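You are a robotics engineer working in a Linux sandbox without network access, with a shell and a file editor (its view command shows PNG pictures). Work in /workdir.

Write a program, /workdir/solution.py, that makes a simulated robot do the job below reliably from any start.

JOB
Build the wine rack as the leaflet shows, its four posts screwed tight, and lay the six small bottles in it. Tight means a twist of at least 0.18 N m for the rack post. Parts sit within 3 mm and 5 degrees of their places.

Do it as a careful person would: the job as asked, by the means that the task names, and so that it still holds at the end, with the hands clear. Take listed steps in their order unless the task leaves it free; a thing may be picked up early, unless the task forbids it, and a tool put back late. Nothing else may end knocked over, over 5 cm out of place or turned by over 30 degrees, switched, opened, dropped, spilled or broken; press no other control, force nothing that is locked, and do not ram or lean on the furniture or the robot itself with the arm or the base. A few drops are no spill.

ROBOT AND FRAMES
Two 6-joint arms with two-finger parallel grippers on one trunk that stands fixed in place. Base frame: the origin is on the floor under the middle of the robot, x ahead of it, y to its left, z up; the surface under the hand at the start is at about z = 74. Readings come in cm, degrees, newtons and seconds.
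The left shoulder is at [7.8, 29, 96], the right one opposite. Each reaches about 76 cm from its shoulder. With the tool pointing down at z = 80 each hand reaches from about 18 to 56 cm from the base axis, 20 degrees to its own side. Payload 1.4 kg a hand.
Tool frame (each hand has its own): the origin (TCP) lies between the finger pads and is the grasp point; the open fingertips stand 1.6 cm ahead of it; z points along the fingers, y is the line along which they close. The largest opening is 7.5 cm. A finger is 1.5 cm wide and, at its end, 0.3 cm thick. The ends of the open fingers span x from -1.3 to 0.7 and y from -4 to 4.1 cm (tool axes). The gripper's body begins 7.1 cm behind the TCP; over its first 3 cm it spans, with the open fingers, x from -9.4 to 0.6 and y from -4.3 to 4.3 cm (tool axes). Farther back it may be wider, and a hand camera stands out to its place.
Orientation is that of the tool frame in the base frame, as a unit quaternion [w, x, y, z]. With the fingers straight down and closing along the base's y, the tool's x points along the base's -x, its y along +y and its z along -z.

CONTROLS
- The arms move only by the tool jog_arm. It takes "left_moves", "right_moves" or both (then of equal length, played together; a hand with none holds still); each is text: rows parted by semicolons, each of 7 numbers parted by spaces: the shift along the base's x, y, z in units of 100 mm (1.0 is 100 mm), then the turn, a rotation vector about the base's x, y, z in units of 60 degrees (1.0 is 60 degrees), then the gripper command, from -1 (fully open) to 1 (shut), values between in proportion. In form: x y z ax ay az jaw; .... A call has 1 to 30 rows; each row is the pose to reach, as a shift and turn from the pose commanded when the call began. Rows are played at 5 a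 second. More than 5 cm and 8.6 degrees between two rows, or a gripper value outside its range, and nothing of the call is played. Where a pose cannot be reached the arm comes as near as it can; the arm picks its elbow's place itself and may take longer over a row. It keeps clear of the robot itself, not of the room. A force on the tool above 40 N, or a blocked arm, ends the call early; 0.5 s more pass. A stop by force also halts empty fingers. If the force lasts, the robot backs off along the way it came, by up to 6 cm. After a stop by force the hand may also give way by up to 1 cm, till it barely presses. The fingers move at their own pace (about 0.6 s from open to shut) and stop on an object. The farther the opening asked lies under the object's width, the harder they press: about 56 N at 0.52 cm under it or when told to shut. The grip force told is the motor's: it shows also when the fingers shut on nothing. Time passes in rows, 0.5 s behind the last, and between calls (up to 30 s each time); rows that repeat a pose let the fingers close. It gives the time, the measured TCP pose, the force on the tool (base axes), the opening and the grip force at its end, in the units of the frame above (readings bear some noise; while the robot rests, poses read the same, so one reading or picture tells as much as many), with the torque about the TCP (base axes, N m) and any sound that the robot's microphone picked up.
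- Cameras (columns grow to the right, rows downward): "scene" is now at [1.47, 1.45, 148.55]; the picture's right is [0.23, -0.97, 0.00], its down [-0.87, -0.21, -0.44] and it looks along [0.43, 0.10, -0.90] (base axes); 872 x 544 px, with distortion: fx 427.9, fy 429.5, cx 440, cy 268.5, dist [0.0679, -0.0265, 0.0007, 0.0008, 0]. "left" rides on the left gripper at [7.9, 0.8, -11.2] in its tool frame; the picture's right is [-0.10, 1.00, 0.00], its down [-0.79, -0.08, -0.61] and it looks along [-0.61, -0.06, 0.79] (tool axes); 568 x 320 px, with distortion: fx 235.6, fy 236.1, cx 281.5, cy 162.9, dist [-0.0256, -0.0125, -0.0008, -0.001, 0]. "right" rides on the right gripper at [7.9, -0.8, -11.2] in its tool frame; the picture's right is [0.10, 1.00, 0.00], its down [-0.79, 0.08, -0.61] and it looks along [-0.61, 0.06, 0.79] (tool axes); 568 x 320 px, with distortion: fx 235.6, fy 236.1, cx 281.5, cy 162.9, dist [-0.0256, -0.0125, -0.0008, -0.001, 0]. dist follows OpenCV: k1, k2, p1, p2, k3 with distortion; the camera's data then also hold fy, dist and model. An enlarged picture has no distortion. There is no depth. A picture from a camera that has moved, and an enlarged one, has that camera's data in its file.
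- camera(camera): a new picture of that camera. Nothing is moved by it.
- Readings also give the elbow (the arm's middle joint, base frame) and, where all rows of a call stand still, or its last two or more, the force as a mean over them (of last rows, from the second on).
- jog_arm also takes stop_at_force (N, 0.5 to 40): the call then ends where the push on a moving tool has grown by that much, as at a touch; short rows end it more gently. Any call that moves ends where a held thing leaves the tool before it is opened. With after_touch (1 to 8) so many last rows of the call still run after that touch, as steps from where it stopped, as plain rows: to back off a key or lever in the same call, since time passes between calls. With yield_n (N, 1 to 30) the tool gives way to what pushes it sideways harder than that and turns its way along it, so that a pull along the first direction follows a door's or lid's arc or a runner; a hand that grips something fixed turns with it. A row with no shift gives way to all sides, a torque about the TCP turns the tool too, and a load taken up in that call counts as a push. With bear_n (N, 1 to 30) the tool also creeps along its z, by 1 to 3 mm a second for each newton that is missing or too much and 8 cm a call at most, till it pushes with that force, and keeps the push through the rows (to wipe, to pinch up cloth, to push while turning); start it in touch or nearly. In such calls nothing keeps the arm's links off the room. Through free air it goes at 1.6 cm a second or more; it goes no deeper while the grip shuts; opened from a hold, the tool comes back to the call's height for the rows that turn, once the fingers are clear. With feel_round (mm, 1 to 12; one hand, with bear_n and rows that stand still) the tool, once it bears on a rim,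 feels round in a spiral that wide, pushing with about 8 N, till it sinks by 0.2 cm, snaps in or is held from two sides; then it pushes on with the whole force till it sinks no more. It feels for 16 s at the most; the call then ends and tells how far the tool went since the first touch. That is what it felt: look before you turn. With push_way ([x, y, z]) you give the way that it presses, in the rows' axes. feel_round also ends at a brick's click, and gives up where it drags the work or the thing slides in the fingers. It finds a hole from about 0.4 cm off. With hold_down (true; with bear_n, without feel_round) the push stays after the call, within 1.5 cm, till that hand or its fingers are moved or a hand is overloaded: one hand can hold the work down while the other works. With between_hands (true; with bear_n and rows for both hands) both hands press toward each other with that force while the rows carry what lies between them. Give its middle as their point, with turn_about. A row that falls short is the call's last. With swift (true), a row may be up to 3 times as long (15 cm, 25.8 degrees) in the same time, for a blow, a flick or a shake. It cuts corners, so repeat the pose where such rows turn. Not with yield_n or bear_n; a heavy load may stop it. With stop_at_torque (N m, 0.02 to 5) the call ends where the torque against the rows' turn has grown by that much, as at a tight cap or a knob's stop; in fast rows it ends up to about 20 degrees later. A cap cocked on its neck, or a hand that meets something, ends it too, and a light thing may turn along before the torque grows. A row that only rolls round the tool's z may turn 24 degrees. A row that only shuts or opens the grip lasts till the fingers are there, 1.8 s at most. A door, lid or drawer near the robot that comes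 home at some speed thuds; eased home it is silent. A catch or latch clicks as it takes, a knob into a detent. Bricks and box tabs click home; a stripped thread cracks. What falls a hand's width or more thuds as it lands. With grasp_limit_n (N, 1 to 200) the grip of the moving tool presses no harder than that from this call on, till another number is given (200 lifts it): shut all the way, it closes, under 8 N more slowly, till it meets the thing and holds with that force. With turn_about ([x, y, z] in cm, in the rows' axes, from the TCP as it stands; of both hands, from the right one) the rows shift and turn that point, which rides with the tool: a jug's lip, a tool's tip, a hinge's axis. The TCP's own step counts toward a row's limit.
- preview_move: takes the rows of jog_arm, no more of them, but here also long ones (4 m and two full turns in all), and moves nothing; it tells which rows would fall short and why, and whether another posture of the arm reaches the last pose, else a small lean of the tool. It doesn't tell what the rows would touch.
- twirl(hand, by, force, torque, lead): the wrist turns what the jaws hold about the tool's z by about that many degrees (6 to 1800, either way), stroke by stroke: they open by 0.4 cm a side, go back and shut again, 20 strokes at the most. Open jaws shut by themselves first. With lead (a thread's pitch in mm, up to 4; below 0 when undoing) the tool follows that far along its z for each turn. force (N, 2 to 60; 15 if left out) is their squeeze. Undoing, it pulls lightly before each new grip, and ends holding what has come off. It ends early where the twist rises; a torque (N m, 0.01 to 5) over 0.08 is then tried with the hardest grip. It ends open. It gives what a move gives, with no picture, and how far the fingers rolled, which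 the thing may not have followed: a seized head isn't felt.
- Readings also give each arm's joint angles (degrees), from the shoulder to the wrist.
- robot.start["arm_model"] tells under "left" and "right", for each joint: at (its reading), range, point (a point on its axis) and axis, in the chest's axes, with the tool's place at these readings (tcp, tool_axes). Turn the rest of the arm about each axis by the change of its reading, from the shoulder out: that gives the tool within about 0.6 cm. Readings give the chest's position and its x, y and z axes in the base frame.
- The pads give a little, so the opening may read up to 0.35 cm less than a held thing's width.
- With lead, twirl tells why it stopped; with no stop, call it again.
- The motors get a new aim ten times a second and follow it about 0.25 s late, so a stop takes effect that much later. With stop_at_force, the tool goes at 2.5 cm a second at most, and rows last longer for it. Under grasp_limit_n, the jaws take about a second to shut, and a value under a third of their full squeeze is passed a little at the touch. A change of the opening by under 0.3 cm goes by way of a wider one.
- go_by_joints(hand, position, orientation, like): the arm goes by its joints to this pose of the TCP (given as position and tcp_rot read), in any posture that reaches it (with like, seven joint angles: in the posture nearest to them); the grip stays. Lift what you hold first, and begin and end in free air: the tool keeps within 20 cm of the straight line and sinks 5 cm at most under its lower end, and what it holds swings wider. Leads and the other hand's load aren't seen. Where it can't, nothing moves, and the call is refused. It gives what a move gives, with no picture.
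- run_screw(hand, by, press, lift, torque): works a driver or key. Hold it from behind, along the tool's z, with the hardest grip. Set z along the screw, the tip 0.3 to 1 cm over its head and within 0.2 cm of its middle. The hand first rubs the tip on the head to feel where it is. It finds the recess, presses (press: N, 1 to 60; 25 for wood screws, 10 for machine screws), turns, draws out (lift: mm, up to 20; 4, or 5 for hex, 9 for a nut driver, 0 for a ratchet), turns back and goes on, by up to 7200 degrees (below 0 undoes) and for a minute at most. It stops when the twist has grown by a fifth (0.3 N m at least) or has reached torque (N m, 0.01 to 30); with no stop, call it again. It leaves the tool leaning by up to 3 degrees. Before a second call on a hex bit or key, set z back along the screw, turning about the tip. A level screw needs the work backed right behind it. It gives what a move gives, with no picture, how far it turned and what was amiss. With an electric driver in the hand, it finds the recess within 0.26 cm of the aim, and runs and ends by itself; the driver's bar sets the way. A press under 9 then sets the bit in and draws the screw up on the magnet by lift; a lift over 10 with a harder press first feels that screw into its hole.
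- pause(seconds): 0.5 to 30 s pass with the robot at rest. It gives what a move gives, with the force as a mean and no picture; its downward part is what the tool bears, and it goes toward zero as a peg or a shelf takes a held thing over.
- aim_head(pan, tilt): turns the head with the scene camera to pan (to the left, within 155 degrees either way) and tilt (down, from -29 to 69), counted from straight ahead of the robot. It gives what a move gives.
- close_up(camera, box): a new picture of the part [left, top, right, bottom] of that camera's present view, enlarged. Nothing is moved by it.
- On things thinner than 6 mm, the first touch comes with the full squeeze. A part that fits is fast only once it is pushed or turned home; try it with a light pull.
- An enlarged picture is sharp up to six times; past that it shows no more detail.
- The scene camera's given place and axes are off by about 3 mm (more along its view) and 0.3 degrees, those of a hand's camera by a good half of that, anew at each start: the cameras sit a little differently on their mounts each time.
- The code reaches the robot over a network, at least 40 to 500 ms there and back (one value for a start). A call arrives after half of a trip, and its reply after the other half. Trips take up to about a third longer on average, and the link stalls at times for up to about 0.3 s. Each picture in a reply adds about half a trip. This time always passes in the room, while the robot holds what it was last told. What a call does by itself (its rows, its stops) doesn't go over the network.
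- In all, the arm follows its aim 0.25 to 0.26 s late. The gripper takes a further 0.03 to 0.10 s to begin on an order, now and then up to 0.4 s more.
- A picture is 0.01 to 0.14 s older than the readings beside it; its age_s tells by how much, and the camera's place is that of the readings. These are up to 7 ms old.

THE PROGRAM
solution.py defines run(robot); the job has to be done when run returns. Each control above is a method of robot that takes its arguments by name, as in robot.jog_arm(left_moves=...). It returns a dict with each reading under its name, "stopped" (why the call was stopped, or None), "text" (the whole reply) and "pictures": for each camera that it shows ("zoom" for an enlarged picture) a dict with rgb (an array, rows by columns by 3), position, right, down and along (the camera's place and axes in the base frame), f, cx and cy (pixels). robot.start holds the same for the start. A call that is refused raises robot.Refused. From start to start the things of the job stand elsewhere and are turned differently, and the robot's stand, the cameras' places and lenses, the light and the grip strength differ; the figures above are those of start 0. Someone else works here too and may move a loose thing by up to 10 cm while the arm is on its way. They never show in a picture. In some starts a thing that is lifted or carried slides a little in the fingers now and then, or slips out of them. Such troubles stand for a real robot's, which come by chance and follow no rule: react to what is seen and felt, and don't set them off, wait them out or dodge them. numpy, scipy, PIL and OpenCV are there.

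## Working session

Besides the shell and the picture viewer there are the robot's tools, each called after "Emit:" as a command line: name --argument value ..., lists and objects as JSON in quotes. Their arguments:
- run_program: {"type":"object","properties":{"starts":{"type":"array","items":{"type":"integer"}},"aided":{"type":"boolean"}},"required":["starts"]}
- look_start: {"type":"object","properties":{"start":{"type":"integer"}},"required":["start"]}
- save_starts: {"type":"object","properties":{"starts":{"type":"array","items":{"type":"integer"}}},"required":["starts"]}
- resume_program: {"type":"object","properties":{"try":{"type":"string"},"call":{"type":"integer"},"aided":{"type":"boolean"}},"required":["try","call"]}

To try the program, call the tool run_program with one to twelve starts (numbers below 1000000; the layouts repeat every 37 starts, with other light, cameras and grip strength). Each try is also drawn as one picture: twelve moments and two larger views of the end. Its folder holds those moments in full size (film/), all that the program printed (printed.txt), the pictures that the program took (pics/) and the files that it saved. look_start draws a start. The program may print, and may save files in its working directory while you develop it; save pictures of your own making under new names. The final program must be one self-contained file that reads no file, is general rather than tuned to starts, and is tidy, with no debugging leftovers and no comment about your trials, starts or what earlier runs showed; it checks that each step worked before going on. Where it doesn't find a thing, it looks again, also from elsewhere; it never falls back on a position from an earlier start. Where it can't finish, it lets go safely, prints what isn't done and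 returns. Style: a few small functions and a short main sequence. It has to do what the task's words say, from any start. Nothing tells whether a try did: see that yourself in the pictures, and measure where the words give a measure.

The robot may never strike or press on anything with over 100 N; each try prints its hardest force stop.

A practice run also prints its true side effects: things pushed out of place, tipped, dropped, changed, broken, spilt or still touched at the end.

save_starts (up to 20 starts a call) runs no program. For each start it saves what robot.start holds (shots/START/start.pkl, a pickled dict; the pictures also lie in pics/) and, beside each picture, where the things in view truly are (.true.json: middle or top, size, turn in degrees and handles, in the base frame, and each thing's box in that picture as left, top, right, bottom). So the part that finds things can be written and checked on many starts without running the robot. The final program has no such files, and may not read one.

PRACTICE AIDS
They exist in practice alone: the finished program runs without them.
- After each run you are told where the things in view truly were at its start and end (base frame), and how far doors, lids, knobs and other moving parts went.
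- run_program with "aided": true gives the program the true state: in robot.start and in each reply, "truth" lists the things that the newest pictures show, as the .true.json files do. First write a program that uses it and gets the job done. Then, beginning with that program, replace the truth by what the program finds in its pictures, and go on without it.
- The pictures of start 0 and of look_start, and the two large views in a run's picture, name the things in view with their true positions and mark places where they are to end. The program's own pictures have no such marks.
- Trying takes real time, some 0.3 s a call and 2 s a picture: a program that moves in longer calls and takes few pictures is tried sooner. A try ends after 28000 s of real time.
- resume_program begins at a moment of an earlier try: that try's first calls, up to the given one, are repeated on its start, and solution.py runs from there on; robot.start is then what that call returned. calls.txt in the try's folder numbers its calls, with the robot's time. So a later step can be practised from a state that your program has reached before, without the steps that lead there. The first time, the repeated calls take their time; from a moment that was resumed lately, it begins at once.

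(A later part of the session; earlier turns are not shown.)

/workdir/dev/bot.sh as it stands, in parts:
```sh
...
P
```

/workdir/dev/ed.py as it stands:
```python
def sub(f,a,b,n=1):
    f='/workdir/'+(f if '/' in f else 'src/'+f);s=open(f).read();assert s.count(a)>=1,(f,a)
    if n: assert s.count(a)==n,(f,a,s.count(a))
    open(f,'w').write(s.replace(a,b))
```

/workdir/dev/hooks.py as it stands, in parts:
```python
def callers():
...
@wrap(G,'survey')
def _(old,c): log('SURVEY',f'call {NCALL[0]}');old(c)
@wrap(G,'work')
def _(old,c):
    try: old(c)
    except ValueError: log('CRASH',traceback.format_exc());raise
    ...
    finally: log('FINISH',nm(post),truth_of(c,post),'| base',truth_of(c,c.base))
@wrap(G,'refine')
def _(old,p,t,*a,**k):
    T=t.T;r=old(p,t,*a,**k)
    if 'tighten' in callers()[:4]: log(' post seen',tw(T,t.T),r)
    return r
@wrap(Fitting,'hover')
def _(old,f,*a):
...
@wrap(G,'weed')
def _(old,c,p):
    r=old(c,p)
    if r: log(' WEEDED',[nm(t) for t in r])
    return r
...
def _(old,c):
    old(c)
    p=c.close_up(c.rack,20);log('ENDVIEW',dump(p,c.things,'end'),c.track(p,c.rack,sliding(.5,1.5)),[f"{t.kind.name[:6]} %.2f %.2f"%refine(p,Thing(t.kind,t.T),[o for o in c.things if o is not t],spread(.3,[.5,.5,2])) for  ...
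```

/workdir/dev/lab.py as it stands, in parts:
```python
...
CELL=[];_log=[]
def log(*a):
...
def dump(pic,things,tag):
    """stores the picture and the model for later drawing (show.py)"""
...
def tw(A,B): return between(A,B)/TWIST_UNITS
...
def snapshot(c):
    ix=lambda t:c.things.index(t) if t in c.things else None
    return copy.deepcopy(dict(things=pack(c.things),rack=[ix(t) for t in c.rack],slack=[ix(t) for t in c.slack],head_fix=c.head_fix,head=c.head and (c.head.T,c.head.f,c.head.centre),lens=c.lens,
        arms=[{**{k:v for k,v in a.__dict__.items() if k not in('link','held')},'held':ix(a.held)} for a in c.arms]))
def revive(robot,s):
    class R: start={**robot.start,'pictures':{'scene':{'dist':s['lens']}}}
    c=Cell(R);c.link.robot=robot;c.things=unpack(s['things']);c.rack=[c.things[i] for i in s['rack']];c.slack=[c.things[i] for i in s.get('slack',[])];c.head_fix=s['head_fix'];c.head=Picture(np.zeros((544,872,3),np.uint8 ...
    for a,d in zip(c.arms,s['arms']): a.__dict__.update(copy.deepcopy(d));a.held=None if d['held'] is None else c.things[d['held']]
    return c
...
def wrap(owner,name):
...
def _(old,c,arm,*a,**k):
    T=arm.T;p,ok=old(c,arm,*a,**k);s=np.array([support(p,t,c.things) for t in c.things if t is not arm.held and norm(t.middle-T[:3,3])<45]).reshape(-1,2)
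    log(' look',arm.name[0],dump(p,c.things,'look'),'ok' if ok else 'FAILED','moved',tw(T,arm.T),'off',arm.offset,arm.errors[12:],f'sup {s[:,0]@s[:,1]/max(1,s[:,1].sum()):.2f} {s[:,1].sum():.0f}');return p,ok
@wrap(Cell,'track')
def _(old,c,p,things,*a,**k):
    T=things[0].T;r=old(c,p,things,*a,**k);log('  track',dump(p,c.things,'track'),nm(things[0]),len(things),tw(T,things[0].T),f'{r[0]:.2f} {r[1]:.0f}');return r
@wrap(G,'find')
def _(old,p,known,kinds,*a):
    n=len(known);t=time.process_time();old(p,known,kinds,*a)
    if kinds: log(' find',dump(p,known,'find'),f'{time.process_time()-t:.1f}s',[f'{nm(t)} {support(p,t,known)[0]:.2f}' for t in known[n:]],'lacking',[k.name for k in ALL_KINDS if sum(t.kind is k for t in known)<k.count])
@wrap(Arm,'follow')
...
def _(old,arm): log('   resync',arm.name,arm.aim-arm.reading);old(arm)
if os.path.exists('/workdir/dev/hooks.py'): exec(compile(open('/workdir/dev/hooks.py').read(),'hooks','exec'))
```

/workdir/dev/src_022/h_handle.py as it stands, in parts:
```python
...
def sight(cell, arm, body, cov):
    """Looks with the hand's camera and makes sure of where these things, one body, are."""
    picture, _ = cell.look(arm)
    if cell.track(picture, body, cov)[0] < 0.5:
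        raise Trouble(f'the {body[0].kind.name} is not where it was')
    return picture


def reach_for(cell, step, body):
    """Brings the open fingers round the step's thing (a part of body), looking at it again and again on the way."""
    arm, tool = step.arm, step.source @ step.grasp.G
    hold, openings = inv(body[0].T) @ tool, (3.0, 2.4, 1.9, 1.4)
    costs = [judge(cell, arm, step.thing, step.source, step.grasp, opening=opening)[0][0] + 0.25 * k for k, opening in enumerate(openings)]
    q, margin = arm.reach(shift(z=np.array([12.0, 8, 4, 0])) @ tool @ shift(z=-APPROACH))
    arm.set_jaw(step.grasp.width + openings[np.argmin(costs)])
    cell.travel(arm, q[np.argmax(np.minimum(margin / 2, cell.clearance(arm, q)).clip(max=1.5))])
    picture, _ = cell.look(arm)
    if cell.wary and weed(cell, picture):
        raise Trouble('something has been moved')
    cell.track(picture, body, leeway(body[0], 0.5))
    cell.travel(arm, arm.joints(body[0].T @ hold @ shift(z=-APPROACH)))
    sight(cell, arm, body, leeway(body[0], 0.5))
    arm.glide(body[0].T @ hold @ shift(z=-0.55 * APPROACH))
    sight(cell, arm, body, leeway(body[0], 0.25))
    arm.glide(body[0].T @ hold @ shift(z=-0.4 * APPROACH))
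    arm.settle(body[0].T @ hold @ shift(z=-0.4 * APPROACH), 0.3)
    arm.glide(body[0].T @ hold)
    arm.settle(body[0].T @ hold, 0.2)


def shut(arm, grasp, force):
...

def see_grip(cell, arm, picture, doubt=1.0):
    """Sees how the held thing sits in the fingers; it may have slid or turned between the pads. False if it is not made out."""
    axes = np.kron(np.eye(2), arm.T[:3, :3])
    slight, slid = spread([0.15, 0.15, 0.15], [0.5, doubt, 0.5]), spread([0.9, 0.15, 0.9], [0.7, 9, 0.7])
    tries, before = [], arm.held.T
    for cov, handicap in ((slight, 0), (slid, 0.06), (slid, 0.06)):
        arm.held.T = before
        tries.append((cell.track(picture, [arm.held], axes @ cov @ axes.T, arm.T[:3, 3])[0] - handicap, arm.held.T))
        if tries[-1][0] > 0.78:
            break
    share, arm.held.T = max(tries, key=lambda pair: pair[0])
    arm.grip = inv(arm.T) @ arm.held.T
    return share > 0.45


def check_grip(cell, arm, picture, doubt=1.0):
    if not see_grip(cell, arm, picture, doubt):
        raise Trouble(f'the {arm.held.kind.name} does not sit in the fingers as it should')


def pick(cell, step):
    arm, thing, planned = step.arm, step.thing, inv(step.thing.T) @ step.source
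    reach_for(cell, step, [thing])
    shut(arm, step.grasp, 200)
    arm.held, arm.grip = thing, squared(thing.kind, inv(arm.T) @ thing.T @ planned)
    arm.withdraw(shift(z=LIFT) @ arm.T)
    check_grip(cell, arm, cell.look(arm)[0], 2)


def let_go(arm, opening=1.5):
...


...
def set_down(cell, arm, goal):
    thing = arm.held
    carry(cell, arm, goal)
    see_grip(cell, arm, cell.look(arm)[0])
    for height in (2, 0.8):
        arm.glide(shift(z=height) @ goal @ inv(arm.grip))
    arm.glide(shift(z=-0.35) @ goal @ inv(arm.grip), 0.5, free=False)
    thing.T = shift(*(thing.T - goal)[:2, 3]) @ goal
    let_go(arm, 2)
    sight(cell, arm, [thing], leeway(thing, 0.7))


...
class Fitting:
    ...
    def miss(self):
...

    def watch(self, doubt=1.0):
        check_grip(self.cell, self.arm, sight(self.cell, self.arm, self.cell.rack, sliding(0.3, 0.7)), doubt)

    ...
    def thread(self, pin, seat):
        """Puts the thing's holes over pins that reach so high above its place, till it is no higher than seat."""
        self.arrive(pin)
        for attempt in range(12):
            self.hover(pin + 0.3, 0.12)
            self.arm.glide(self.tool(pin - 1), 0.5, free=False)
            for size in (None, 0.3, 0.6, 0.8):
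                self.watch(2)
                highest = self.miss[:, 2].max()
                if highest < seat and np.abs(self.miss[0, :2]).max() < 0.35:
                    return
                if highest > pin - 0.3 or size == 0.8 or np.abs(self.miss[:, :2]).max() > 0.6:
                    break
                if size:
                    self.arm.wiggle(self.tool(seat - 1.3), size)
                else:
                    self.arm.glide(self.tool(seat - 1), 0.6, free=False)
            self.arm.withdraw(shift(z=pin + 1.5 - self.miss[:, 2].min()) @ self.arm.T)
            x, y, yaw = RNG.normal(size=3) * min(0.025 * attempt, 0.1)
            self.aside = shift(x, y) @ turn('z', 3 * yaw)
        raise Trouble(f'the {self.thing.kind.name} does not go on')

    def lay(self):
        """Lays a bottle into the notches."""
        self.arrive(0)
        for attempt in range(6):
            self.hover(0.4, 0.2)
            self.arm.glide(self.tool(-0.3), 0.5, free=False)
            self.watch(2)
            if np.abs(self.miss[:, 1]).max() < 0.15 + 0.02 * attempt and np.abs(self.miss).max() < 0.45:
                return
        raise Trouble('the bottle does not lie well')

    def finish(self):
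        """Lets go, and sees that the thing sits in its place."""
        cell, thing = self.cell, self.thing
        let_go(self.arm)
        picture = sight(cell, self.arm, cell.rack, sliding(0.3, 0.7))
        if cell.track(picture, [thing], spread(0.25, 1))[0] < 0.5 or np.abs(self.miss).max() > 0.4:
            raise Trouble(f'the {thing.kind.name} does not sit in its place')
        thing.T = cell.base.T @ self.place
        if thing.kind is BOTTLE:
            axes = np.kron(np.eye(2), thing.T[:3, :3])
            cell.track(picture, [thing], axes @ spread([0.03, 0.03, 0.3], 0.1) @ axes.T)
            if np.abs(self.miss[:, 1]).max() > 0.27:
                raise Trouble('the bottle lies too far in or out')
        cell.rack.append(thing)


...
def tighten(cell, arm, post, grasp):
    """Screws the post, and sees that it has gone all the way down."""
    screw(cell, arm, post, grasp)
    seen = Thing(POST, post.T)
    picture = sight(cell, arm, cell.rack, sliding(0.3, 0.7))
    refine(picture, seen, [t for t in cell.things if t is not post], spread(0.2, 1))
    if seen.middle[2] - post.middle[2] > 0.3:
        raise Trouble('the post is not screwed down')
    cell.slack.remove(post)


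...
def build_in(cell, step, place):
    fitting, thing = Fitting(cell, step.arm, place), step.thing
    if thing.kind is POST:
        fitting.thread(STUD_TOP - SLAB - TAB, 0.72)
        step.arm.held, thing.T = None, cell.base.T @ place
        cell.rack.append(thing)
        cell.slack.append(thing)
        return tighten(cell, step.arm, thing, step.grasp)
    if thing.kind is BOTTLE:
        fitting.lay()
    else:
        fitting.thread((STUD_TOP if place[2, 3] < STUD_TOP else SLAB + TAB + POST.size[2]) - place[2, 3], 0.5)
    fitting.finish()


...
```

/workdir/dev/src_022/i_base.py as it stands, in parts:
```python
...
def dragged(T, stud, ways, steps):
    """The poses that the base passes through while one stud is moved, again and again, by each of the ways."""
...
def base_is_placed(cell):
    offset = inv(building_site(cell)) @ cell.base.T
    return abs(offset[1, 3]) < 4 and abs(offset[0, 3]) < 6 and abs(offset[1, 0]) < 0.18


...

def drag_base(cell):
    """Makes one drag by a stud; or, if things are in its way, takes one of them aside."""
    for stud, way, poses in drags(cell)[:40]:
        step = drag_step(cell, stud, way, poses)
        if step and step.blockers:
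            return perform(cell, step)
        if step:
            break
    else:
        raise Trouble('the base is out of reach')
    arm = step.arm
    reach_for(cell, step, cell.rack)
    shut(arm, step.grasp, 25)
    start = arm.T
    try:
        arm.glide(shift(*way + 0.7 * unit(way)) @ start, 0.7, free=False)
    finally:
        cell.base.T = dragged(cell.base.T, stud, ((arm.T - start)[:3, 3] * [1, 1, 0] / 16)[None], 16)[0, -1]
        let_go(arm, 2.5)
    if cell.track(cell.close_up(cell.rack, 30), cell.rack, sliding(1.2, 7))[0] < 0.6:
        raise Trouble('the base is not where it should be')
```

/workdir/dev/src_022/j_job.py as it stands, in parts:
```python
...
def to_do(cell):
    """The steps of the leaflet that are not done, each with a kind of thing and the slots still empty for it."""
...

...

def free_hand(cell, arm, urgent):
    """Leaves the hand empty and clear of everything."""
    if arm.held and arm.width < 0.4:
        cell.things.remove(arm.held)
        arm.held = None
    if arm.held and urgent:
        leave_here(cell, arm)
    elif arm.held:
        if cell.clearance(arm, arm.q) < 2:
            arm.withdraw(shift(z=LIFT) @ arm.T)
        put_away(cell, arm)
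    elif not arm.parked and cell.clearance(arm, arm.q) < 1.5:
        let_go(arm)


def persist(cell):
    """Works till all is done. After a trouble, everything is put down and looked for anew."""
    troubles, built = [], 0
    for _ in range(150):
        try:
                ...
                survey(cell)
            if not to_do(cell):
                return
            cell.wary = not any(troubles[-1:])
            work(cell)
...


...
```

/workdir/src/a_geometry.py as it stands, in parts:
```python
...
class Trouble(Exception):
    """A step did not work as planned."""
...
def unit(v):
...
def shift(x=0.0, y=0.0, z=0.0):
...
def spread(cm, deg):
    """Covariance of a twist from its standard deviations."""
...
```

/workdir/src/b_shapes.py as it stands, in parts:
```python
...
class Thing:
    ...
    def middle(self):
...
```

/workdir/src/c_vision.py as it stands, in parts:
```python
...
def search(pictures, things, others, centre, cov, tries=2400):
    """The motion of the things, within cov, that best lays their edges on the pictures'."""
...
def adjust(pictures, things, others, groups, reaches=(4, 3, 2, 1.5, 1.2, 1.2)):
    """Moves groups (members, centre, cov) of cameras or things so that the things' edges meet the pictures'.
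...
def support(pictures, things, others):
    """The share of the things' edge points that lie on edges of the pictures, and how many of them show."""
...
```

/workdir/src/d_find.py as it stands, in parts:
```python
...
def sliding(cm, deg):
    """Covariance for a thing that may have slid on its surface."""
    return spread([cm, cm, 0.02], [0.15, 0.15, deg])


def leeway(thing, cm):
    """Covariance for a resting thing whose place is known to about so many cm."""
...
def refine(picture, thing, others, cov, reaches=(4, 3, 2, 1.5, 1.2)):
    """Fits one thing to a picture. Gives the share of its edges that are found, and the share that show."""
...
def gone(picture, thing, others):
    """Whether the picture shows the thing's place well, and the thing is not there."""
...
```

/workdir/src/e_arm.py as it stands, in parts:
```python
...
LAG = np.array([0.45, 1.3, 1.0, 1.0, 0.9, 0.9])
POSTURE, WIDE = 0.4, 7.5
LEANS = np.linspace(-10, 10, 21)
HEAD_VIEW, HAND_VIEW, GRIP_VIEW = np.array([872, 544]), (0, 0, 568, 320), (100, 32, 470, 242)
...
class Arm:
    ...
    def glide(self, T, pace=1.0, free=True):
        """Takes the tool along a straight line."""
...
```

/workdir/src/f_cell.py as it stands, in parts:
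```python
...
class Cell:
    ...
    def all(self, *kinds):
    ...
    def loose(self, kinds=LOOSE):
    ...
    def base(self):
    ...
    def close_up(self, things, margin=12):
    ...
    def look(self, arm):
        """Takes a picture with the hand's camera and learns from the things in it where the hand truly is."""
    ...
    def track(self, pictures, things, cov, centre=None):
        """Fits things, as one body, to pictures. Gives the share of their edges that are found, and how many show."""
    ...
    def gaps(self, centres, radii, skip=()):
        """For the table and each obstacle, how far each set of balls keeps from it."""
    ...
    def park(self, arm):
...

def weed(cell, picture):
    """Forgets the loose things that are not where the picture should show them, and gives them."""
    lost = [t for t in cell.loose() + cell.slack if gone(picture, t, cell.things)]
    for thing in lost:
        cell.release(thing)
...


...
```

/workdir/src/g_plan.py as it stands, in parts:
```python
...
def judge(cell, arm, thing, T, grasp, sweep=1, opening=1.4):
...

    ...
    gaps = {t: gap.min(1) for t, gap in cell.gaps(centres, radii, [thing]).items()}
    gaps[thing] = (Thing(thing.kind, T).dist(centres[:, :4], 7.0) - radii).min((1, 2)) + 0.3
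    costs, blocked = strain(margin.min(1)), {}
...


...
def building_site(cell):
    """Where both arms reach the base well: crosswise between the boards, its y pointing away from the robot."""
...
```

```bash
cd /workdir/dev; python3 - <<'P'
from ed import sub
sub('g_plan.py',"    gaps[thing] = (Thing(thing.kind, T)","    if thing is not arm.held:\n        gaps[thing] = (Thing(thing.kind, T)")
H='h_handle.py'
sub(H,'''    """Looks with the hand's camera and makes sure of where these things, one body, are."""
    picture, _ = cell.look(arm)
    if cell.track(picture, body, cov)[0] < 0.5:
        raise Trouble(f'the {body[0].kind.name} is not where it was')
    return picture
''','''    """Looks with the hand's camera and makes sure of where these things, one body, are, as far as they show."""
    picture, _ = cell.look(arm)
    share, count = cell.track([picture], body, cov)
    if share < 0.5 and count >= FEW:
        raise Trouble(f'the {body[0].kind.name} is not where it was')
    return picture


def two_views(cell, arm, thing):
    """Enlarged pictures of a thing at the rack, from the hand and from the head. Both cameras are placed by the rack."""
    whole = sight(cell, arm, cell.rack, sliding(0.3, 0.7))
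    near, above = arm.picture(GRIP_VIEW), cell.close_up(cell.rack + [thing])
    above.T = inv(search([above], cell.rack, cell.things, cell.base.middle, spread([0.3, 0.3, 0.1], [0.05, 0.05, 0.5]))) @ above.T
    adjust([whole, near, above], cell.rack, cell.things,
           [([whole, near], arm.T[:3, 3], spread(0.2, 0.4)), ([above], cell.base.middle, spread(0.2, [0.05, 0.05, 0.4]))], (3, 2, 1.5))
    return [near, above]
''')
sub(H,"    cell.track(picture, body, leeway(body[0], 0.5))","    cell.track([picture], body, leeway(body[0], 0.5))")
sub(H,"def see_grip(cell, arm, picture, doubt=1.0):","def see_grip(cell, arm, pictures, doubt=1.0):")
sub(H,"    slight, slid = spread([0.15, 0.15, 0.15], [0.5, doubt, 0.5]), spread([0.9, 0.15, 0.9], [0.7, 9, 0.7])","    slight, slid = spread(0.25, [0.7, doubt, 0.7]), spread([0.9, 0.2, 0.9], [0.8, 9, 0.8])")
sub(H,"cell.track(picture, [arm.held], axes","cell.track(pictures, [arm.held], axes")
sub(H,"        if tries[-1][0] > 0.78:","        if tries[-1][0] > 0.82:")
sub(H,'''def check_grip(cell, arm, picture, doubt=1.0):
    if not see_grip(cell, arm, picture, doubt):''','''def check_grip(cell, arm, pictures, doubt=1.0):
    if arm.width < EMPTY or not see_grip(cell, arm, pictures, doubt):''')
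sub(H,"check_grip(cell, arm, cell.look(arm)[0], 2)","check_grip(cell, arm, [arm.picture(GRIP_VIEW)], 2)")
sub(H,"    see_grip(cell, arm, cell.look(arm)[0])\n","    cell.look(arm)\n    see_grip(cell, arm, [arm.picture(GRIP_VIEW)])\n")
sub(H,"check_grip(self.cell, self.arm, sight(self.cell, self.arm, self.cell.rack, sliding(0.3, 0.7)), doubt)","check_grip(self.cell, self.arm, two_views(self.cell, self.arm, self.thing), doubt)")
sub(H,"np.abs(self.miss[0, :2]).max() < 0.35:","np.abs(self.miss[0, :2]).max() < 0.3:")
sub(H,"            if np.abs(self.miss[:, 1]).max() < 0.15 + 0.02 * attempt and np.abs(self.miss).max() < 0.45:","            if (np.abs(self.miss) < [0.45, 0.13 + 0.02 * attempt, 0.5 + 0.1 * attempt]).all():")
sub(H,'''        picture = sight(cell, self.arm, cell.rack, sliding(0.3, 0.7))
        if cell.track(picture, [thing], spread(0.25, 1))[0] < 0.5 or np.abs(self.miss).max() > 0.4:
            raise Trouble(f'the {thing.kind.name} does not sit in its place')
        thing.T = cell.base.T @ self.place
        if thing.kind is BOTTLE:
            axes = np.kron(np.eye(2), thing.T[:3, :3])
            cell.track(picture, [thing], axes @ spread([0.03, 0.03, 0.3], 0.1) @ axes.T)
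            if np.abs(self.miss[:, 1]).max() > 0.27:
                raise Trouble('the bottle lies too far in or out')
        cell.rack.append(thing)
''','''        thing.T = cell.base.T @ self.place
        share = cell.track(two_views(cell, self.arm, thing), [thing], spread(0.3, 1))[0]
        if share < 0.5 or (np.abs(self.miss) > [0.35, 0.25 if thing.kind is BOTTLE else 0.35, 0.4]).any():
            raise Trouble(f'the {thing.kind.name} does not sit in its place')
        thing.T = cell.base.T @ shift(y=self.miss[:, 1].mean() * (thing.kind is BOTTLE)) @ self.place
        cell.rack.append(thing)
''')
sub(H,'''    picture = sight(cell, arm, cell.rack, sliding(0.3, 0.7))
    refine(picture, seen, [t for t in cell.things if t is not post], spread(0.2, 1))
    if seen.middle[2] - post.middle[2] > 0.3:''','''    pictures, others = two_views(cell, arm, post), [t for t in cell.things if t is not post]
    adjust(pictures, [seen], others, [([seen], seen.middle, spread([0.1, 0.1, 0.4], 0.5))], (8, 5, 3, 2, 1.5))
    if support(pictures, [seen], others)[0] < 0.5 or seen.middle[2] - post.middle[2] > 0.3:''')
sub(H,"fitting.thread(STUD_TOP - SLAB - TAB, 0.72)","fitting.thread(STUD_TOP - SLAB - TAB, 0.7)")
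sub('e_arm.py',"POSTURE, WIDE = 0.4, 7.5","POSTURE, WIDE, EMPTY = 0.4, 7.5, 0.4")
sub('j_job.py',"arm.width < 0.4","arm.width < EMPTY")
sub('d_find.py',"    return spread([cm, cm, 0.02], [0.15, 0.15, deg])","    return spread([cm, cm, 0.001], [0.005, 0.005, deg])")
B='i_base.py'
sub(B,'''    offset = inv(building_site(cell)) @ cell.base.T
    return abs(offset[1, 3]) < 4 and abs(offset[0, 3]) < 6 and abs(offset[1, 0]) < 0.18
''','''    """Whether the base is near enough to the building site; the more drags have been made, the less is asked."""
    offset = inv(building_site(cell)) @ cell.base.T
    return np.abs(offset[[0, 1, 1], [3, 3, 0]] / [6, 4, 0.18]).max() < 1 + max(0, cell.drags - 8) / 4
''')
sub(B,'''    arm = step.arm
    reach_for(cell, step, cell.rack)
    shut(arm, step.grasp, 25)
    start = arm.T
    try:
        arm.glide(shift(*way + 0.7 * unit(way)) @ start, 0.7, free=False)
    finally:
        cell.base.T = dragged(cell.base.T, stud, ((arm.T - start)[:3, 3] * [1, 1, 0] / 16)[None], 16)[0, -1]
        let_go(arm, 2.5)
    if cell.track(cell.close_up(cell.rack, 30), cell.rack, sliding(1.2, 7))[0] < 0.6:
''','''    reach_for(cell, step, cell.rack)
    shut(step.arm, step.grasp, 25)
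    cell.drags += 1
    cell.base.T = dragged(cell.base.T, stud, haul(step.arm, way)[None] / 16, 16)[0, -1]
    let_go(step.arm, 2.5)
    if cell.track([cell.close_up(cell.rack, 30)], cell.rack, sliding(1.2, 7))[0] < 0.6:
''')
sub(B,'''def drag_base(cell):''','''def haul(arm, way):
    """Moves the tool by this level shift, aiming beyond it as far as the soft arm gives. Tells how far it went."""
    start, beyond = arm.T, 0.7
    with contextlib.suppress(Trouble):
        for _ in range(3):
            arm.glide(shift(*way + beyond * unit(way)) @ start, 0.7, free=False)
            lack = norm(way) - (arm.T - start)[:3, 3] @ unit(way)
            if lack < 1.5:
                break
            beyond += min(lack, 2.5)
    return (arm.T - start)[:3, 3] * [1, 1, 0]


def drag_base(cell):''')
# dev hooks
sub('dev/lab.py',"s=np.array([support(p,t,c.things) for t in c.things if t is not arm.held and norm(t.middle-T[:3,3])<45]).reshape(-1,2)","s=support([p],[t for t in c.things if t is not arm.held and norm(t.middle-T[:3,3])<45],c.things)")
sub('dev/lab.py',"f'sup {s[:,0]@s[:,1]/max(1,s[:,1].sum()):.2f} {s[:,1].sum():.0f}'","f'sup {s[0]:.2f} {s[1]}'")
sub('dev/lab.py',"log('  track',dump(p,c.things,'track')","log('  track',*[dump(x,c.things,'track') for x in p]")
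sub('dev/lab.py',"support(p,t,known)[0]","support([p],[t],known)[0]")
sub('dev/hooks.py',"c.track(p,c.rack,","c.track([p],c.rack,")
sub('dev/hooks.py','''@wrap(G,'refine')
def _(old,p,t,*a,**k):
    T=t.T;r=old(p,t,*a,**k)
    if 'tighten' in callers()[:4]: log(' post seen',tw(T,t.T),r)
    return r
''','''@wrap(G,'adjust')
def _(old,ps,ts,others,groups,*a,**k):
    r=old(ps,ts,others,groups,*a,**k);who=callers()[2]
    if who=='tighten': log(' post seen',r[0]/TWIST_UNITS,support(ps,ts,others),[dump(p,others+ts,'post') for p in ps])
    if who=='two_views': log('  views',r[0]/np.tile(TWIST_UNITS,2))
    return r
@wrap(G,'haul')
def _(old,arm,way):
    r=old(arm,way);log('  haul',way,r,CELL[0].link.now[arm.name+'_contact_force']);return r
''')
P
grep -n "sliding(" ../src/*.py | cut -c1-150
```

```text
../src/d_find.py:75:def sliding(cm, deg):
../src/f_cell.py:226:           + [([t], t.middle, sliding(1, 2)) for t in parts], (3, 2, 1.5, 1.2))
../src/f_cell.py:228:        refine(view, thing, cell.things, sliding(0.5, 1))
../src/f_cell.py:240:    if not any(cell.track([view], cell.rack, sliding(cm, 3 * cm))[0] > 0.6 for cm in (0.5, 2, 5, 5, 8, 8)):
../src/h_handle.py:16:    whole = sight(cell, arm, cell.rack, sliding(0.3, 0.7))
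../src/h_handle.py:266:            sight(cell, arm, cell.rack, sliding(0.3, 0.7))
../src/i_base.py:86:    if cell.track([cell.close_up(cell.rack, 30)], cell.rack, sliding(1.2, 7))[0] < 0.6:
```

```bash
cd /workdir/dev; python3 - <<'P'
from ed import sub
sub('f_cell.py','''def weed(cell, picture):
    """Forgets the loose things that are not where the picture should show them, and gives them."""
    lost = [t for t in cell.loose() + cell.slack if gone(picture, t, cell.things)]
''','''def weed(cell, picture, built=()):
    """Forgets the loose things, and these built ones, that are not where the picture should show them. Gives them."""
    lost = [t for t in (*cell.loose(), *cell.slack, *built) if gone(picture, t, cell.things)]
''')
sub('j_job.py','''def free_hand(''','''def inspect(cell):
    """Looks at the finished rack from the head, with the arms out of the way."""
    for arm in cell.arms:
        cell.park(arm)
    picture = cell.close_up(cell.rack, 20)
    if cell.track([picture], cell.rack, sliding(0.5, 1.5))[0] < 0.5 or weed(cell, picture, cell.rack[1:]):
        raise Trouble('a part has left its place')


def free_hand(''')
sub('j_job.py',"            if not to_do(cell):\n                return\n","            if not to_do(cell):\n                return inspect(cell)\n")
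sub('dev/hooks.py',"def _(old,c,p):\n    r=old(c,p)","def _(old,c,p,*a):\n    r=old(c,p,*a)")
sub('dev/hooks.py',"def _(old,c):\n    try: old(c)\n","def _(old,c):\n    if c.link.now['t']>float(open('/workdir/dev/limit.txt').read()): raise KeyError('time limit')\n    try: old(c)\n")
sub('dev/lab.py',"slack=[ix(t) for t in c.slack],","slack=[ix(t) for t in c.slack],drags=c.drags,")
sub('dev/lab.py',"c.head_fix=s['head_fix'];","c.drags=s.get('drags',0);c.head_fix=s['head_fix'];")
P
echo 420 > limit.txt; cd ..; dev/build.sh dev; python3 -m pyflakes --version; cat src/[a-z]_*.py > /tmp/all.py; python3 -c "import ast;ast.parse(open('/tmp/all.py').read())"
```

```text
7 solution.py
python3.13: No module named pyflakes
```

Emit:
run_program --starts '[37,41,51,63]' --aided true

```text
start 37: the program ran to its end; ended at 570 s after 334 calls; force stops 0; side effects: none; picture: runs/024_start37/film.png
truly, at the start (base frame, cm): slate base middle [40.8, 2.2, 76.1], turned -86.0 degrees; neck rail middle [35.0, 23.5, 76.6], turned 0.0 degrees; bottle rail middle [35.0, 28.7, 76.2], turned 0.0 degrees; cross tie middle [43.5, 40.0, 75.4], turned -100.0 degrees; small merlot bottle middle [20.8, 56.7, 83.2], turned -153.0 degrees; small merlot bottle middle [35.0, 54.4, 83.2], turned -32.0 degrees; small merlot bottle middle [46.8, 55.5, 83.2], turned -107.0 degrees; neck rail middle [35.0, -18.5, 76.6], turned 0.0 degrees; bottle rail middle [35.0, -23.7, 76.2], turned 0.0 degrees; cross tie middle [46.8, -32.0, 75.4], turned 6.0 degrees; small merlot bottle middle [23.7, -7.8, 83.2], turned 61.0 degrees; small merlot bottle middle [32.6, -29.3, 84.0], turned -4.0 degrees; small merlot bottle middle [66.5, -42.1, 76.5], turned -96.0 degrees; rack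 post middle [50.1, 44.6, 79.8], turned -158.0 degrees; rack post middle [26.2, 15.7, 79.0], turned -132.0 degrees; rack post middle [54.9, -23.6, 79.0], turned -76.0 degrees
truly, at the end (base frame, cm): slate base middle [40.8, 2.2, 76.1], turned -86.0 degrees; neck rail middle [35.3, 1.9, 77.4], turned -86.0 degrees; bottle rail middle [46.3, 2.5, 77.0], turned -86.0 degrees; cross tie middle [43.5, 40.0, 75.4], turned -100.0 degrees; small merlot bottle middle [20.8, 56.7, 83.2], turned -153.0 degrees; small merlot bottle middle [35.0, 54.4, 83.2], turned -32.0 degrees; small merlot bottle middle [46.8, 55.5, 83.2], turned -107.0 degrees; neck rail middle [35.0, -18.5, 76.6], turned 0.0 degrees; bottle rail middle [35.0, -23.7, 76.2], turned 0.0 degrees; cross tie middle [46.8, -32.0, 75.4], turned 6.0 degrees; small merlot bottle middle [23.7, -7.8, 83.2], turned 61.0 degrees; small merlot bottle middle [32.6, -29.3, 84.0], turned -4.0 degrees; small merlot bottle middle [66.5, -42.1, 76.5], turned -96.0 degrees; rack post middle [50.1, 44.6, 79.8], turned -158.0 degrees; rack post middle [47.2, -10.9, 82.2], turned -148.0 degrees; rack post middle [54.9, -23.6, 79.0], turned -76.0 degrees
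Traceback (most recent call last):
  File "solution.py", line 5, in run
    try: lab.run(robot)
         ~~~~~~~^^^^^^^
  File "/workdir/src/j_job.py", line 109, in run
    persist(cell)
    ~~~~~~~^^^^^^
  File "/workdir/src/j_job.py", line 83, in persist
    work(cell)
    ~~~~^^^^^^
  File "/workdir/dev/lab.py", line 69, in <lambda>
    new=lambda *a,**k:f(old,*a,**k)
                      ~^^^^^^^^^^^^
  File "hooks", line 25, in _
    def dump(pic,things,tag):
    
KeyError: 'time limit'

990 s real 43 s cpu

start 41: the program ran to its end; ended at 474 s after 282 calls; force stops 0; side effects: none; picture: runs/024_start41/film.png
truly, at the start (base frame, cm): slate base middle [43.7, -3.5, 76.1], turned 44.0 degrees; neck rail middle [42.8, 17.9, 76.6], turned -2.0 degrees; bottle rail middle [42.9, 23.1, 76.2], turned -2.0 degrees; cross tie middle [53.9, 31.6, 75.4], turned 177.0 degrees; small merlot bottle middle [31.1, 48.3, 83.2], turned -153.0 degrees; small merlot bottle middle [34.8, 38.0, 84.0], turned 39.0 degrees; small merlot bottle middle [45.5, 45.2, 83.2], turned 132.0 degrees; neck rail middle [45.0, -23.5, 76.6], turned 0.0 degrees; bottle rail middle [45.0, -28.7, 76.2], turned 0.0 degrees; cross tie middle [47.2, -38.9, 75.4], turned 83.0 degrees; small merlot bottle middle [35.4, -46.6, 84.0], turned -156.0 degrees; small merlot bottle middle [43.4, -51.9, 83.2], turned 2.0 degrees; small merlot bottle middle [61.1, -40.8, 84.0], turned 19.0 degrees; rack post middle [35.5, 27.8, 79.8], turned -171.0 degrees; rack post middle [56.8, 46.0, 79.0], turned -149.0 degrees; rack post middle [60.5, -50.9, 79.0], turned 110.0 degrees
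truly, at the end (base frame, cm): slate base middle [37.9, -2.9, 76.1], turned 84.0 degrees; neck rail middle [32.4, -2.4, 77.4], turned -96.0 degrees; bottle rail middle [42.9, 23.1, 76.2], turned -2.0 degrees; cross tie middle [53.9, 31.6, 75.4], turned 177.0 degrees; small merlot bottle middle [31.1, 48.3, 83.2], turned -153.0 degrees; small merlot bottle middle [34.8, 38.0, 84.0], turned 39.0 degrees; small merlot bottle middle [45.5, 45.2, 83.2], turned 132.0 degrees; neck rail middle [45.0, -23.5, 76.6], turned 0.0 degrees; bottle rail middle [43.4, -3.6, 77.0], turned 84.0 degrees; cross tie middle [47.2, -38.9, 75.4], turned 83.0 degrees; small merlot bottle middle [35.4, -46.6, 84.0], turned -156.0 degrees; small merlot bottle middle [43.4, -51.9, 83.2], turned 2.0 degrees; small merlot bottle middle [61.1, -40.8, 84.0], turned 19.0 degrees; rack post middle [35.5, 27.8, 79.8], turned -171.0 degrees; rack post middle [56.8, 46.0, 79.0], turned -149.0 degrees; rack post middle [60.5, -50.9, 79.0], turned 110.0 degrees
Traceback (most recent call last):
  File "solution.py", line 5, in run
    try: lab.run(robot)
         ~~~~~~~^^^^^^^
  File "/workdir/src/j_job.py", line 109, in run
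    persist(cell)
    ~~~~~~~^^^^^^
  File "/workdir/src/j_job.py", line 83, in persist
    work(cell)
    ~~~~^^^^^^
  File "/workdir/dev/lab.py", line 69, in <lambda>
    new=lambda *a,**k:f(old,*a,**k)
                      ~^^^^^^^^^^^^
  File "hooks", line 25, in _
    def dump(pic,things,tag):
    
KeyError: 'time limit'

785 s real 38 s cpu

start 51: the program ran to its end; ended at 538 s after 312 calls; force stops 0; side effects: none; picture: runs/024_start51/film.png
truly, at the start (base frame, cm): slate base middle [34.2, -18.5, 76.1], turned 0.0 degrees; neck rail middle [31.1, 0.3, 76.3], turned -26.0 degrees; bottle rail middle [34.9, 14.3, 76.2], turned 3.0 degrees; cross tie middle [43.5, 19.6, 75.4], turned 2.0 degrees; small merlot bottle middle [24.2, 20.2, 77.2], turned 133.0 degrees; small merlot bottle middle [31.7, 41.2, 83.2], turned -137.0 degrees; small merlot bottle middle [39.0, 44.3, 76.4], turned 0.0 degrees; neck rail middle [35.0, -33.5, 76.6], turned 0.0 degrees; bottle rail middle [35.0, -38.7, 76.2], turned 0.0 degrees; cross tie middle [38.4, -42.9, 75.4], turned 6.0 degrees; small merlot bottle middle [20.5, -52.5, 84.0], turned -114.0 degrees; small merlot bottle middle [34.1, -60.3, 83.2], turned 49.0 degrees; small merlot bottle middle [65.6, -51.5, 76.8], turned -95.0 degrees; rack post middle [48.6, 40.2, 79.0], turned -82.0 degrees; rack post middle [34.1, 17.8, 76.1], turned -110.0 degrees; rack post middle [26.3, -45.4, 79.8], turned -42.0 degrees
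truly, at the end (base frame, cm): slate base middle [37.3, -12.3, 76.1], turned 85.0 degrees; neck rail middle [55.5, 24.5, 76.0], turned 90.0 degrees; bottle rail middle [34.8, 14.7, 76.2], turned 3.0 degrees; cross tie middle [43.3, 20.0, 75.4], turned 1.0 degrees; small merlot bottle middle [24.1, 20.6, 77.2], turned 133.0 degrees; small merlot bottle middle [31.7, 41.2, 83.2], turned -137.0 degrees; small merlot bottle middle [39.0, 44.3, 76.4], turned 0.0 degrees; neck rail middle [31.8, -11.9, 77.5], turned 85.0 degrees; bottle rail middle [42.8, -12.8, 77.0], turned 85.0 degrees; cross tie middle [38.4, -42.9, 75.4], turned 6.0 degrees; small merlot bottle middle [20.5, -52.5, 84.0], turned -114.0 degrees; small merlot bottle middle [34.1, -60.3, 83.2], turned 49.0 degrees; small merlot bottle middle [65.6, -51.5, 76.8], turned -95.0 degrees; rack post middle [48.6, 40.2, 79.0], turned -82.0 degrees; rack post middle [33.9, 18.2, 76.1], turned -110.0 degrees; rack post middle [41.6, -26.2, 82.2], turned 8.0 degrees
trouble: the base is not where it should be
Traceback (most recent call last):
  File "solution.py", line 5, in run
    try: lab.run(robot)
         ~~~~~~~^^^^^^^
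  File "/workdir/src/j_job.py", line 109, in run
    persist(cell)
    ~~~~~~~^^^^^^
  File "/workdir/src/j_job.py", line 83, in persist
    work(cell)
    ~~~~^^^^^^
  File "/workdir/dev/lab.py", line 69, in <lambda>
    new=lambda *a,**k:f(old,*a,**k)
                      ~^^^^^^^^^^^^
  File "hooks", line 25, in _
    def dump(pic,things,tag):
    
KeyError: 'time limit'

947 s real 43 s cpu

start 63: the program ran to its end; ended at 494 s after 285 calls; force stops 0; side effects: none; picture: runs/024_start63/film.png
truly, at the start (base frame, cm): slate base middle [37.5, -2.5, 76.1], turned -90.0 degrees; neck rail middle [35.0, 18.5, 76.6], turned 0.0 degrees; bottle rail middle [35.0, 23.7, 76.2], turned 0.0 degrees; cross tie middle [43.5, 29.5, 75.4], turned 0.0 degrees; small merlot bottle middle [22.1, 41.3, 84.0], turned -64.0 degrees; small merlot bottle middle [38.9, 47.1, 83.2], turned -102.0 degrees; small merlot bottle middle [39.8, 39.5, 84.0], turned -66.0 degrees; neck rail middle [35.0, -23.5, 76.6], turned 0.0 degrees; bottle rail middle [32.4, -33.6, 76.2], turned 167.0 degrees; cross tie middle [50.5, -10.6, 74.6], turned -89.0 degrees; small merlot bottle middle [27.5, -44.0, 84.0], turned -11.0 degrees; small merlot bottle middle [37.1, -60.7, 76.3], turned -177.0 degrees; small merlot bottle middle [48.3, -53.1, 83.2], turned 27.0 degrees; rack post middle [50.2, 48.7, 75.3], turned -3.0 degrees; rack post middle [19.6, 9.5, 79.0], turned 94.0 degrees; rack post middle [58.4, -36.8, 75.3], turned -85.0 degrees
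truly, at the end (base frame, cm): slate base middle [37.5, -2.5, 76.1], turned -90.0 degrees; neck rail middle [35.0, 18.5, 76.6], turned 0.0 degrees; bottle rail middle [43.0, -2.4, 77.0], turned -90.0 degrees; cross tie middle [43.5, 29.5, 75.4], turned 0.0 degrees; small merlot bottle middle [22.1, 41.3, 84.0], turned -64.0 degrees; small merlot bottle middle [38.9, 47.1, 83.2], turned -102.0 degrees; small merlot bottle middle [39.8, 39.5, 84.0], turned -66.0 degrees; neck rail middle [32.0, -2.4, 77.4], turned 90.0 degrees; bottle rail middle [32.4, -33.6, 76.2], turned 167.0 degrees; cross tie middle [50.5, -10.6, 74.6], turned -89.0 degrees; small merlot bottle middle [27.5, -44.0, 84.0], turned -11.0 degrees; small merlot bottle middle [37.1, -60.7, 76.3], turned -177.0 degrees; small merlot bottle middle [48.3, -53.1, 83.2], turned 27.0 degrees; rack post middle [50.2, 48.7, 75.3], turned -3.0 degrees; rack post middle [32.0, 11.0, 82.2], turned 104.0 degrees; rack post middle [58.3, -35.9, 75.3], turned -85.0 degrees
Traceback (most recent call last):
  File "solution.py", line 5, in run
    try: lab.run(robot)
         ~~~~~~~^^^^^^^
  File "/workdir/src/j_job.py", line 109, in run
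    persist(cell)
    ~~~~~~~^^^^^^
  File "/workdir/src/j_job.py", line 83, in persist
    work(cell)
    ~~~~^^^^^^
  File "/workdir/dev/lab.py", line 69, in <lambda>
    new=lambda *a,**k:f(old,*a,**k)
                      ~^^^^^^^^^^^^
  File "hooks", line 25, in _
    def dump(pic,things,tag):
    
KeyError: 'time limit'

799 s real 45 s cpu
```

```bash
cd /workdir; for s in 37 41 51 63; do W=330 dev/sum.sh 024 $s; done; grep -h -E "haul|post seen" runs/024_*/log.txt | sed -E 's/\[ +/[/g; s/  +/ /g' | cut -c1-150; for s in 37 41 51 63; do for k in rail post; do dev/bot.sh 024 $s $k; done; done | grep .
```

```text
65 c28 l bottle rail(35,28,76.2) g0: h11 (-.16 .01 2.7|.02 2.7) h11 (.01 -.06 1.7|-.20 1.6) (.01 -.01 .0|-.17 .1) FIN 
141 c87 l neck rail(35,23,76.7) g0: h11 (.04 .10 1.9|.07 1.9) FIN 
188 c128 r post(26,-41,79.8) g0 cost: h11 (-.20 -.03 1.0|-.04 1.0) (-.20 .01 2.9|.01 2.9) h7 (.22 -.23 1.0|-.20 1.0) (.14 -.19 2.9|-.15 2.9) h15 (.04 .07 .4|.03 .4) ssssssssSFIN 
403 c253 r post(26,16,79.0) g0 cost: h11 (-.03 .08 .4|.07 .4) SsssssSFIN 


62 DRAG 
109 DRAG 
147 c65 r bottle rail(44,-29,76.2) g0: h11 (.01 .05 1.6|-.06 1.7) (.04 .08 1.4|.06 .0) w (.05 .09 1.4|.05 .1) w (.05 .08 1.4|.02 .1) (.03 -.00 4.7|-.02 4.5) h15 (.01 .05 2.1|.06 2.1) w (.04 .07 1.4|.04 .1) w (.04 .06 1.4|.06 .0) (-.22 .07 5.1|.11 4.9) h11 (-.03 -.02 1.7|.06 1.8) (.11 -.04 .1|.02 .1) FIN 
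257 c166 l neck rail(42,18,76.7) g0: h7 (-.05 -.00 1.7|-.05 1.9) (.02 -.03 -.1|-.07 .0) FIN 
313 c206 r post(36,-38,79.8) g0 cost: h7 (-.01 .06 .5|.01 .5) ssssssSFIN 


66 DRAG 
66 c29 l neck rail(31,0,75.8) g0: 
114 DRAG 
   TR   68 the right arm was stopped: stopped in row 23 (right hand): the held thing left the t 
157 DRAG 
   TR   84 the right arm was stopped: stopped in row 18 (right hand): the held thing left the t 
   TR   88 the base is not where it should be 
198 DRAG 
240 DRAG 
268 c132 r bottle rail(35,-39,76.2) g0: h7 (.06 .03 1.8|.09 1.9) (-.03 .05 .0|.09 1.3) w (-.04 .05 .0|.10 1.2) w (.08 .07 -.1|-.02 -.1) FIN 
320 c177 r neck rail(35,-34,76.7) g0: h7 (-.14 .03 1.9|-.14 2.6) (-.13 .05 4.9|.31 5.1) h7 (.02 -.01 1.6|-.05 1.6) (-.04 .02 .0|-.06 .0) FIN 
374 c226 r post(26,-46,79.8) g0 cost: h7 (.00 .08 1.1|.11 1.1) (.09 .02 3.1|.02 3.1) h7 (-.02 -.07 .4|-.09 .4) ssssssSFIN 


94 c35 l bottle rail(35,24,76.2) g0: h7 (.07 .08 2.2|.08 2.5) h15 (-.07 .08 1.9|.04 1.8) (-.07 .01 -.0|-.06 .0) FIN 
165 c92 r neck rail(35,-23,76.7) g0: h11 (-.15 -.11 2.4|-.10 2.5) h7 (.05 -.09 1.8|.05 1.8) (-.10 .01 -.1|.07 1.4) w (-.07 -.00 -.1|.03 .6) w (-.09 .10 -.1|.00 -.0) FIN 
253 c155 l post(20,10,79.0) g1 cost: 
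300 c180 l post(23,10,78.8) g0 cost: h15 (-.18 -.04 1.0|.00 1.0) (-.07 .07 3.2|.11 3.2) h11 (.06 -.04 .4|-.04 .4) sssssssSFIN 

 403.0 post seen [0.05 -0.03 0.04 -0.05 -0.18 -0. ] (np.float64(0.9080459770114943), 174) [122, 123]
 569.0 post seen [-0.05 0.02 -0.01 -0.08 -0.08 -0. ] (np.float64(0.88), 175) [150, 151]
 104.7 haul [-15.86 2.09 0. ] [-16.19 2.5 0. ] [8.7, 0.0, -7.1]
 142.6 haul [5.54 -2.3 0. ] [4.13 -1.99 0. ] [-11.4, 0.1, 4.8]
 472.9 post seen [-0.01 0.05 -0.04 0.24 -0.38 -0. ] (np.float64(0.8309859154929577), 142) [141, 142]
 152.1 haul [2.09 15.86 0. ] [1.82 13.76 0. ] [4.5, 2.8, -0.2]
 184.1 haul [15.86 -2.09 0. ] [16.83 -3.18 0. ] [1.4, 0.1, 0.9]
 235.5 haul [-9.74 12.69 0. ] [-9.75 12.26 0. ] [-4.1, -14.6, 0.9]
 263.7 haul [6.47 -2.68 0. ] [6.75 -1.9 -0. ] [-14.8, 6.2, 4.2]
 536.5 post seen [-0.04 0.02 0.01 -0.15 0.25 -0. ] (np.float64(0.9041916167664671), 167) [170, 171]
 491.8 post seen [-0.04 -0.02 -0.01 -0.11 0.1 0. ] (np.float64(0.9793103448275862), 145) [144, 145]
65.1 28 l bottle rail(35,28,76.2):  (.01 -.01 .04|.12 T .09 .05 .02)FIN (.00 -.00 .00|.00 T .01 .04 .10)
141.2 87 l neck rail(35,23,76.7):  (-.06 -.02 -.08|.03 T .01 .01 .17)FIN (.00 -.00 .00|.00 T -.01 .09 .15)
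188.7 128 r post(26,-41,79.8) g0:  (.04 .07 .41|.41 T 18.61 -11.94 -3.56)
403.0 253 r post(26,16,79.0) g0:  (-.03 .08 .40|.40 T .03 .05 .05)
147.5 65 r bottle rail(44,-29,76.2):  (.11 -.04 .05|.06 T .06 .00 .04)FIN (.00 .00 .00|.00 T .04 -.11 .09)
257.4 166 l neck rail(42,18,76.7):  (.02 -.03 -.08|.04 T .02 -.08 .17)FIN (.00 .00 .00|.00 T -.03 -.09 .15)
313.6 206 r post(36,-38,79.8) g0:  (-.01 .06 .52|.52 T 4.53 43.51 -2.79)
268.9 132 r bottle rail(35,-39,76.2):  (-.03 .05 .04|1.26 T .07 .00 .11) (-.04 .05 .02|1.24 T .05 -.02 .13) (.08 .07 -.05|-.11 T .02 .03 .14)FIN (.00 .00 .00|.00 T .02 -.03 .06)
320.9 177 r neck rail(35,-34,76.7):  (-.04 .02 .00|.03 T .00 .01 .18)FIN (.00 -.00 .00|.00 T -.01 .05 .19)
374.6 226 r post(26,-46,79.8) g0:  (-.02 -.07 .42|.42 T .19 -.01 .01)
94.1 35 l bottle rail(35,24,76.2):  (-.07 .01 -.02|.00 T .03 -.01 .11)FIN (.00 .00 .00|.00 T .00 .06 .10)
165.4 92 r neck rail(35,-23,76.7):  (-.10 .01 -.06|1.40 T -.03 .03 .18) (-.07 -.00 -.08|.56 T .00 -.01 .21) (-.09 .10 -.10|-.00 T .06 .05 .20)FIN (.00 .00 .00|.00 T .10 .13 .15)
300.3 180 l post(23,10,78.8) g0:  (.06 -.04 .40|.40 T .11 .10 .05)
```

```bash
cd /workdir; echo 4200 > dev/limit.txt; rm -rf runs/0{17,18,19,20,21}_start*/pics runs/0{19,20,21}_start*/d; df -h /workdir | tail -1
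```

```text
/dev/vda        252G  4.5G   77G   6% /
```

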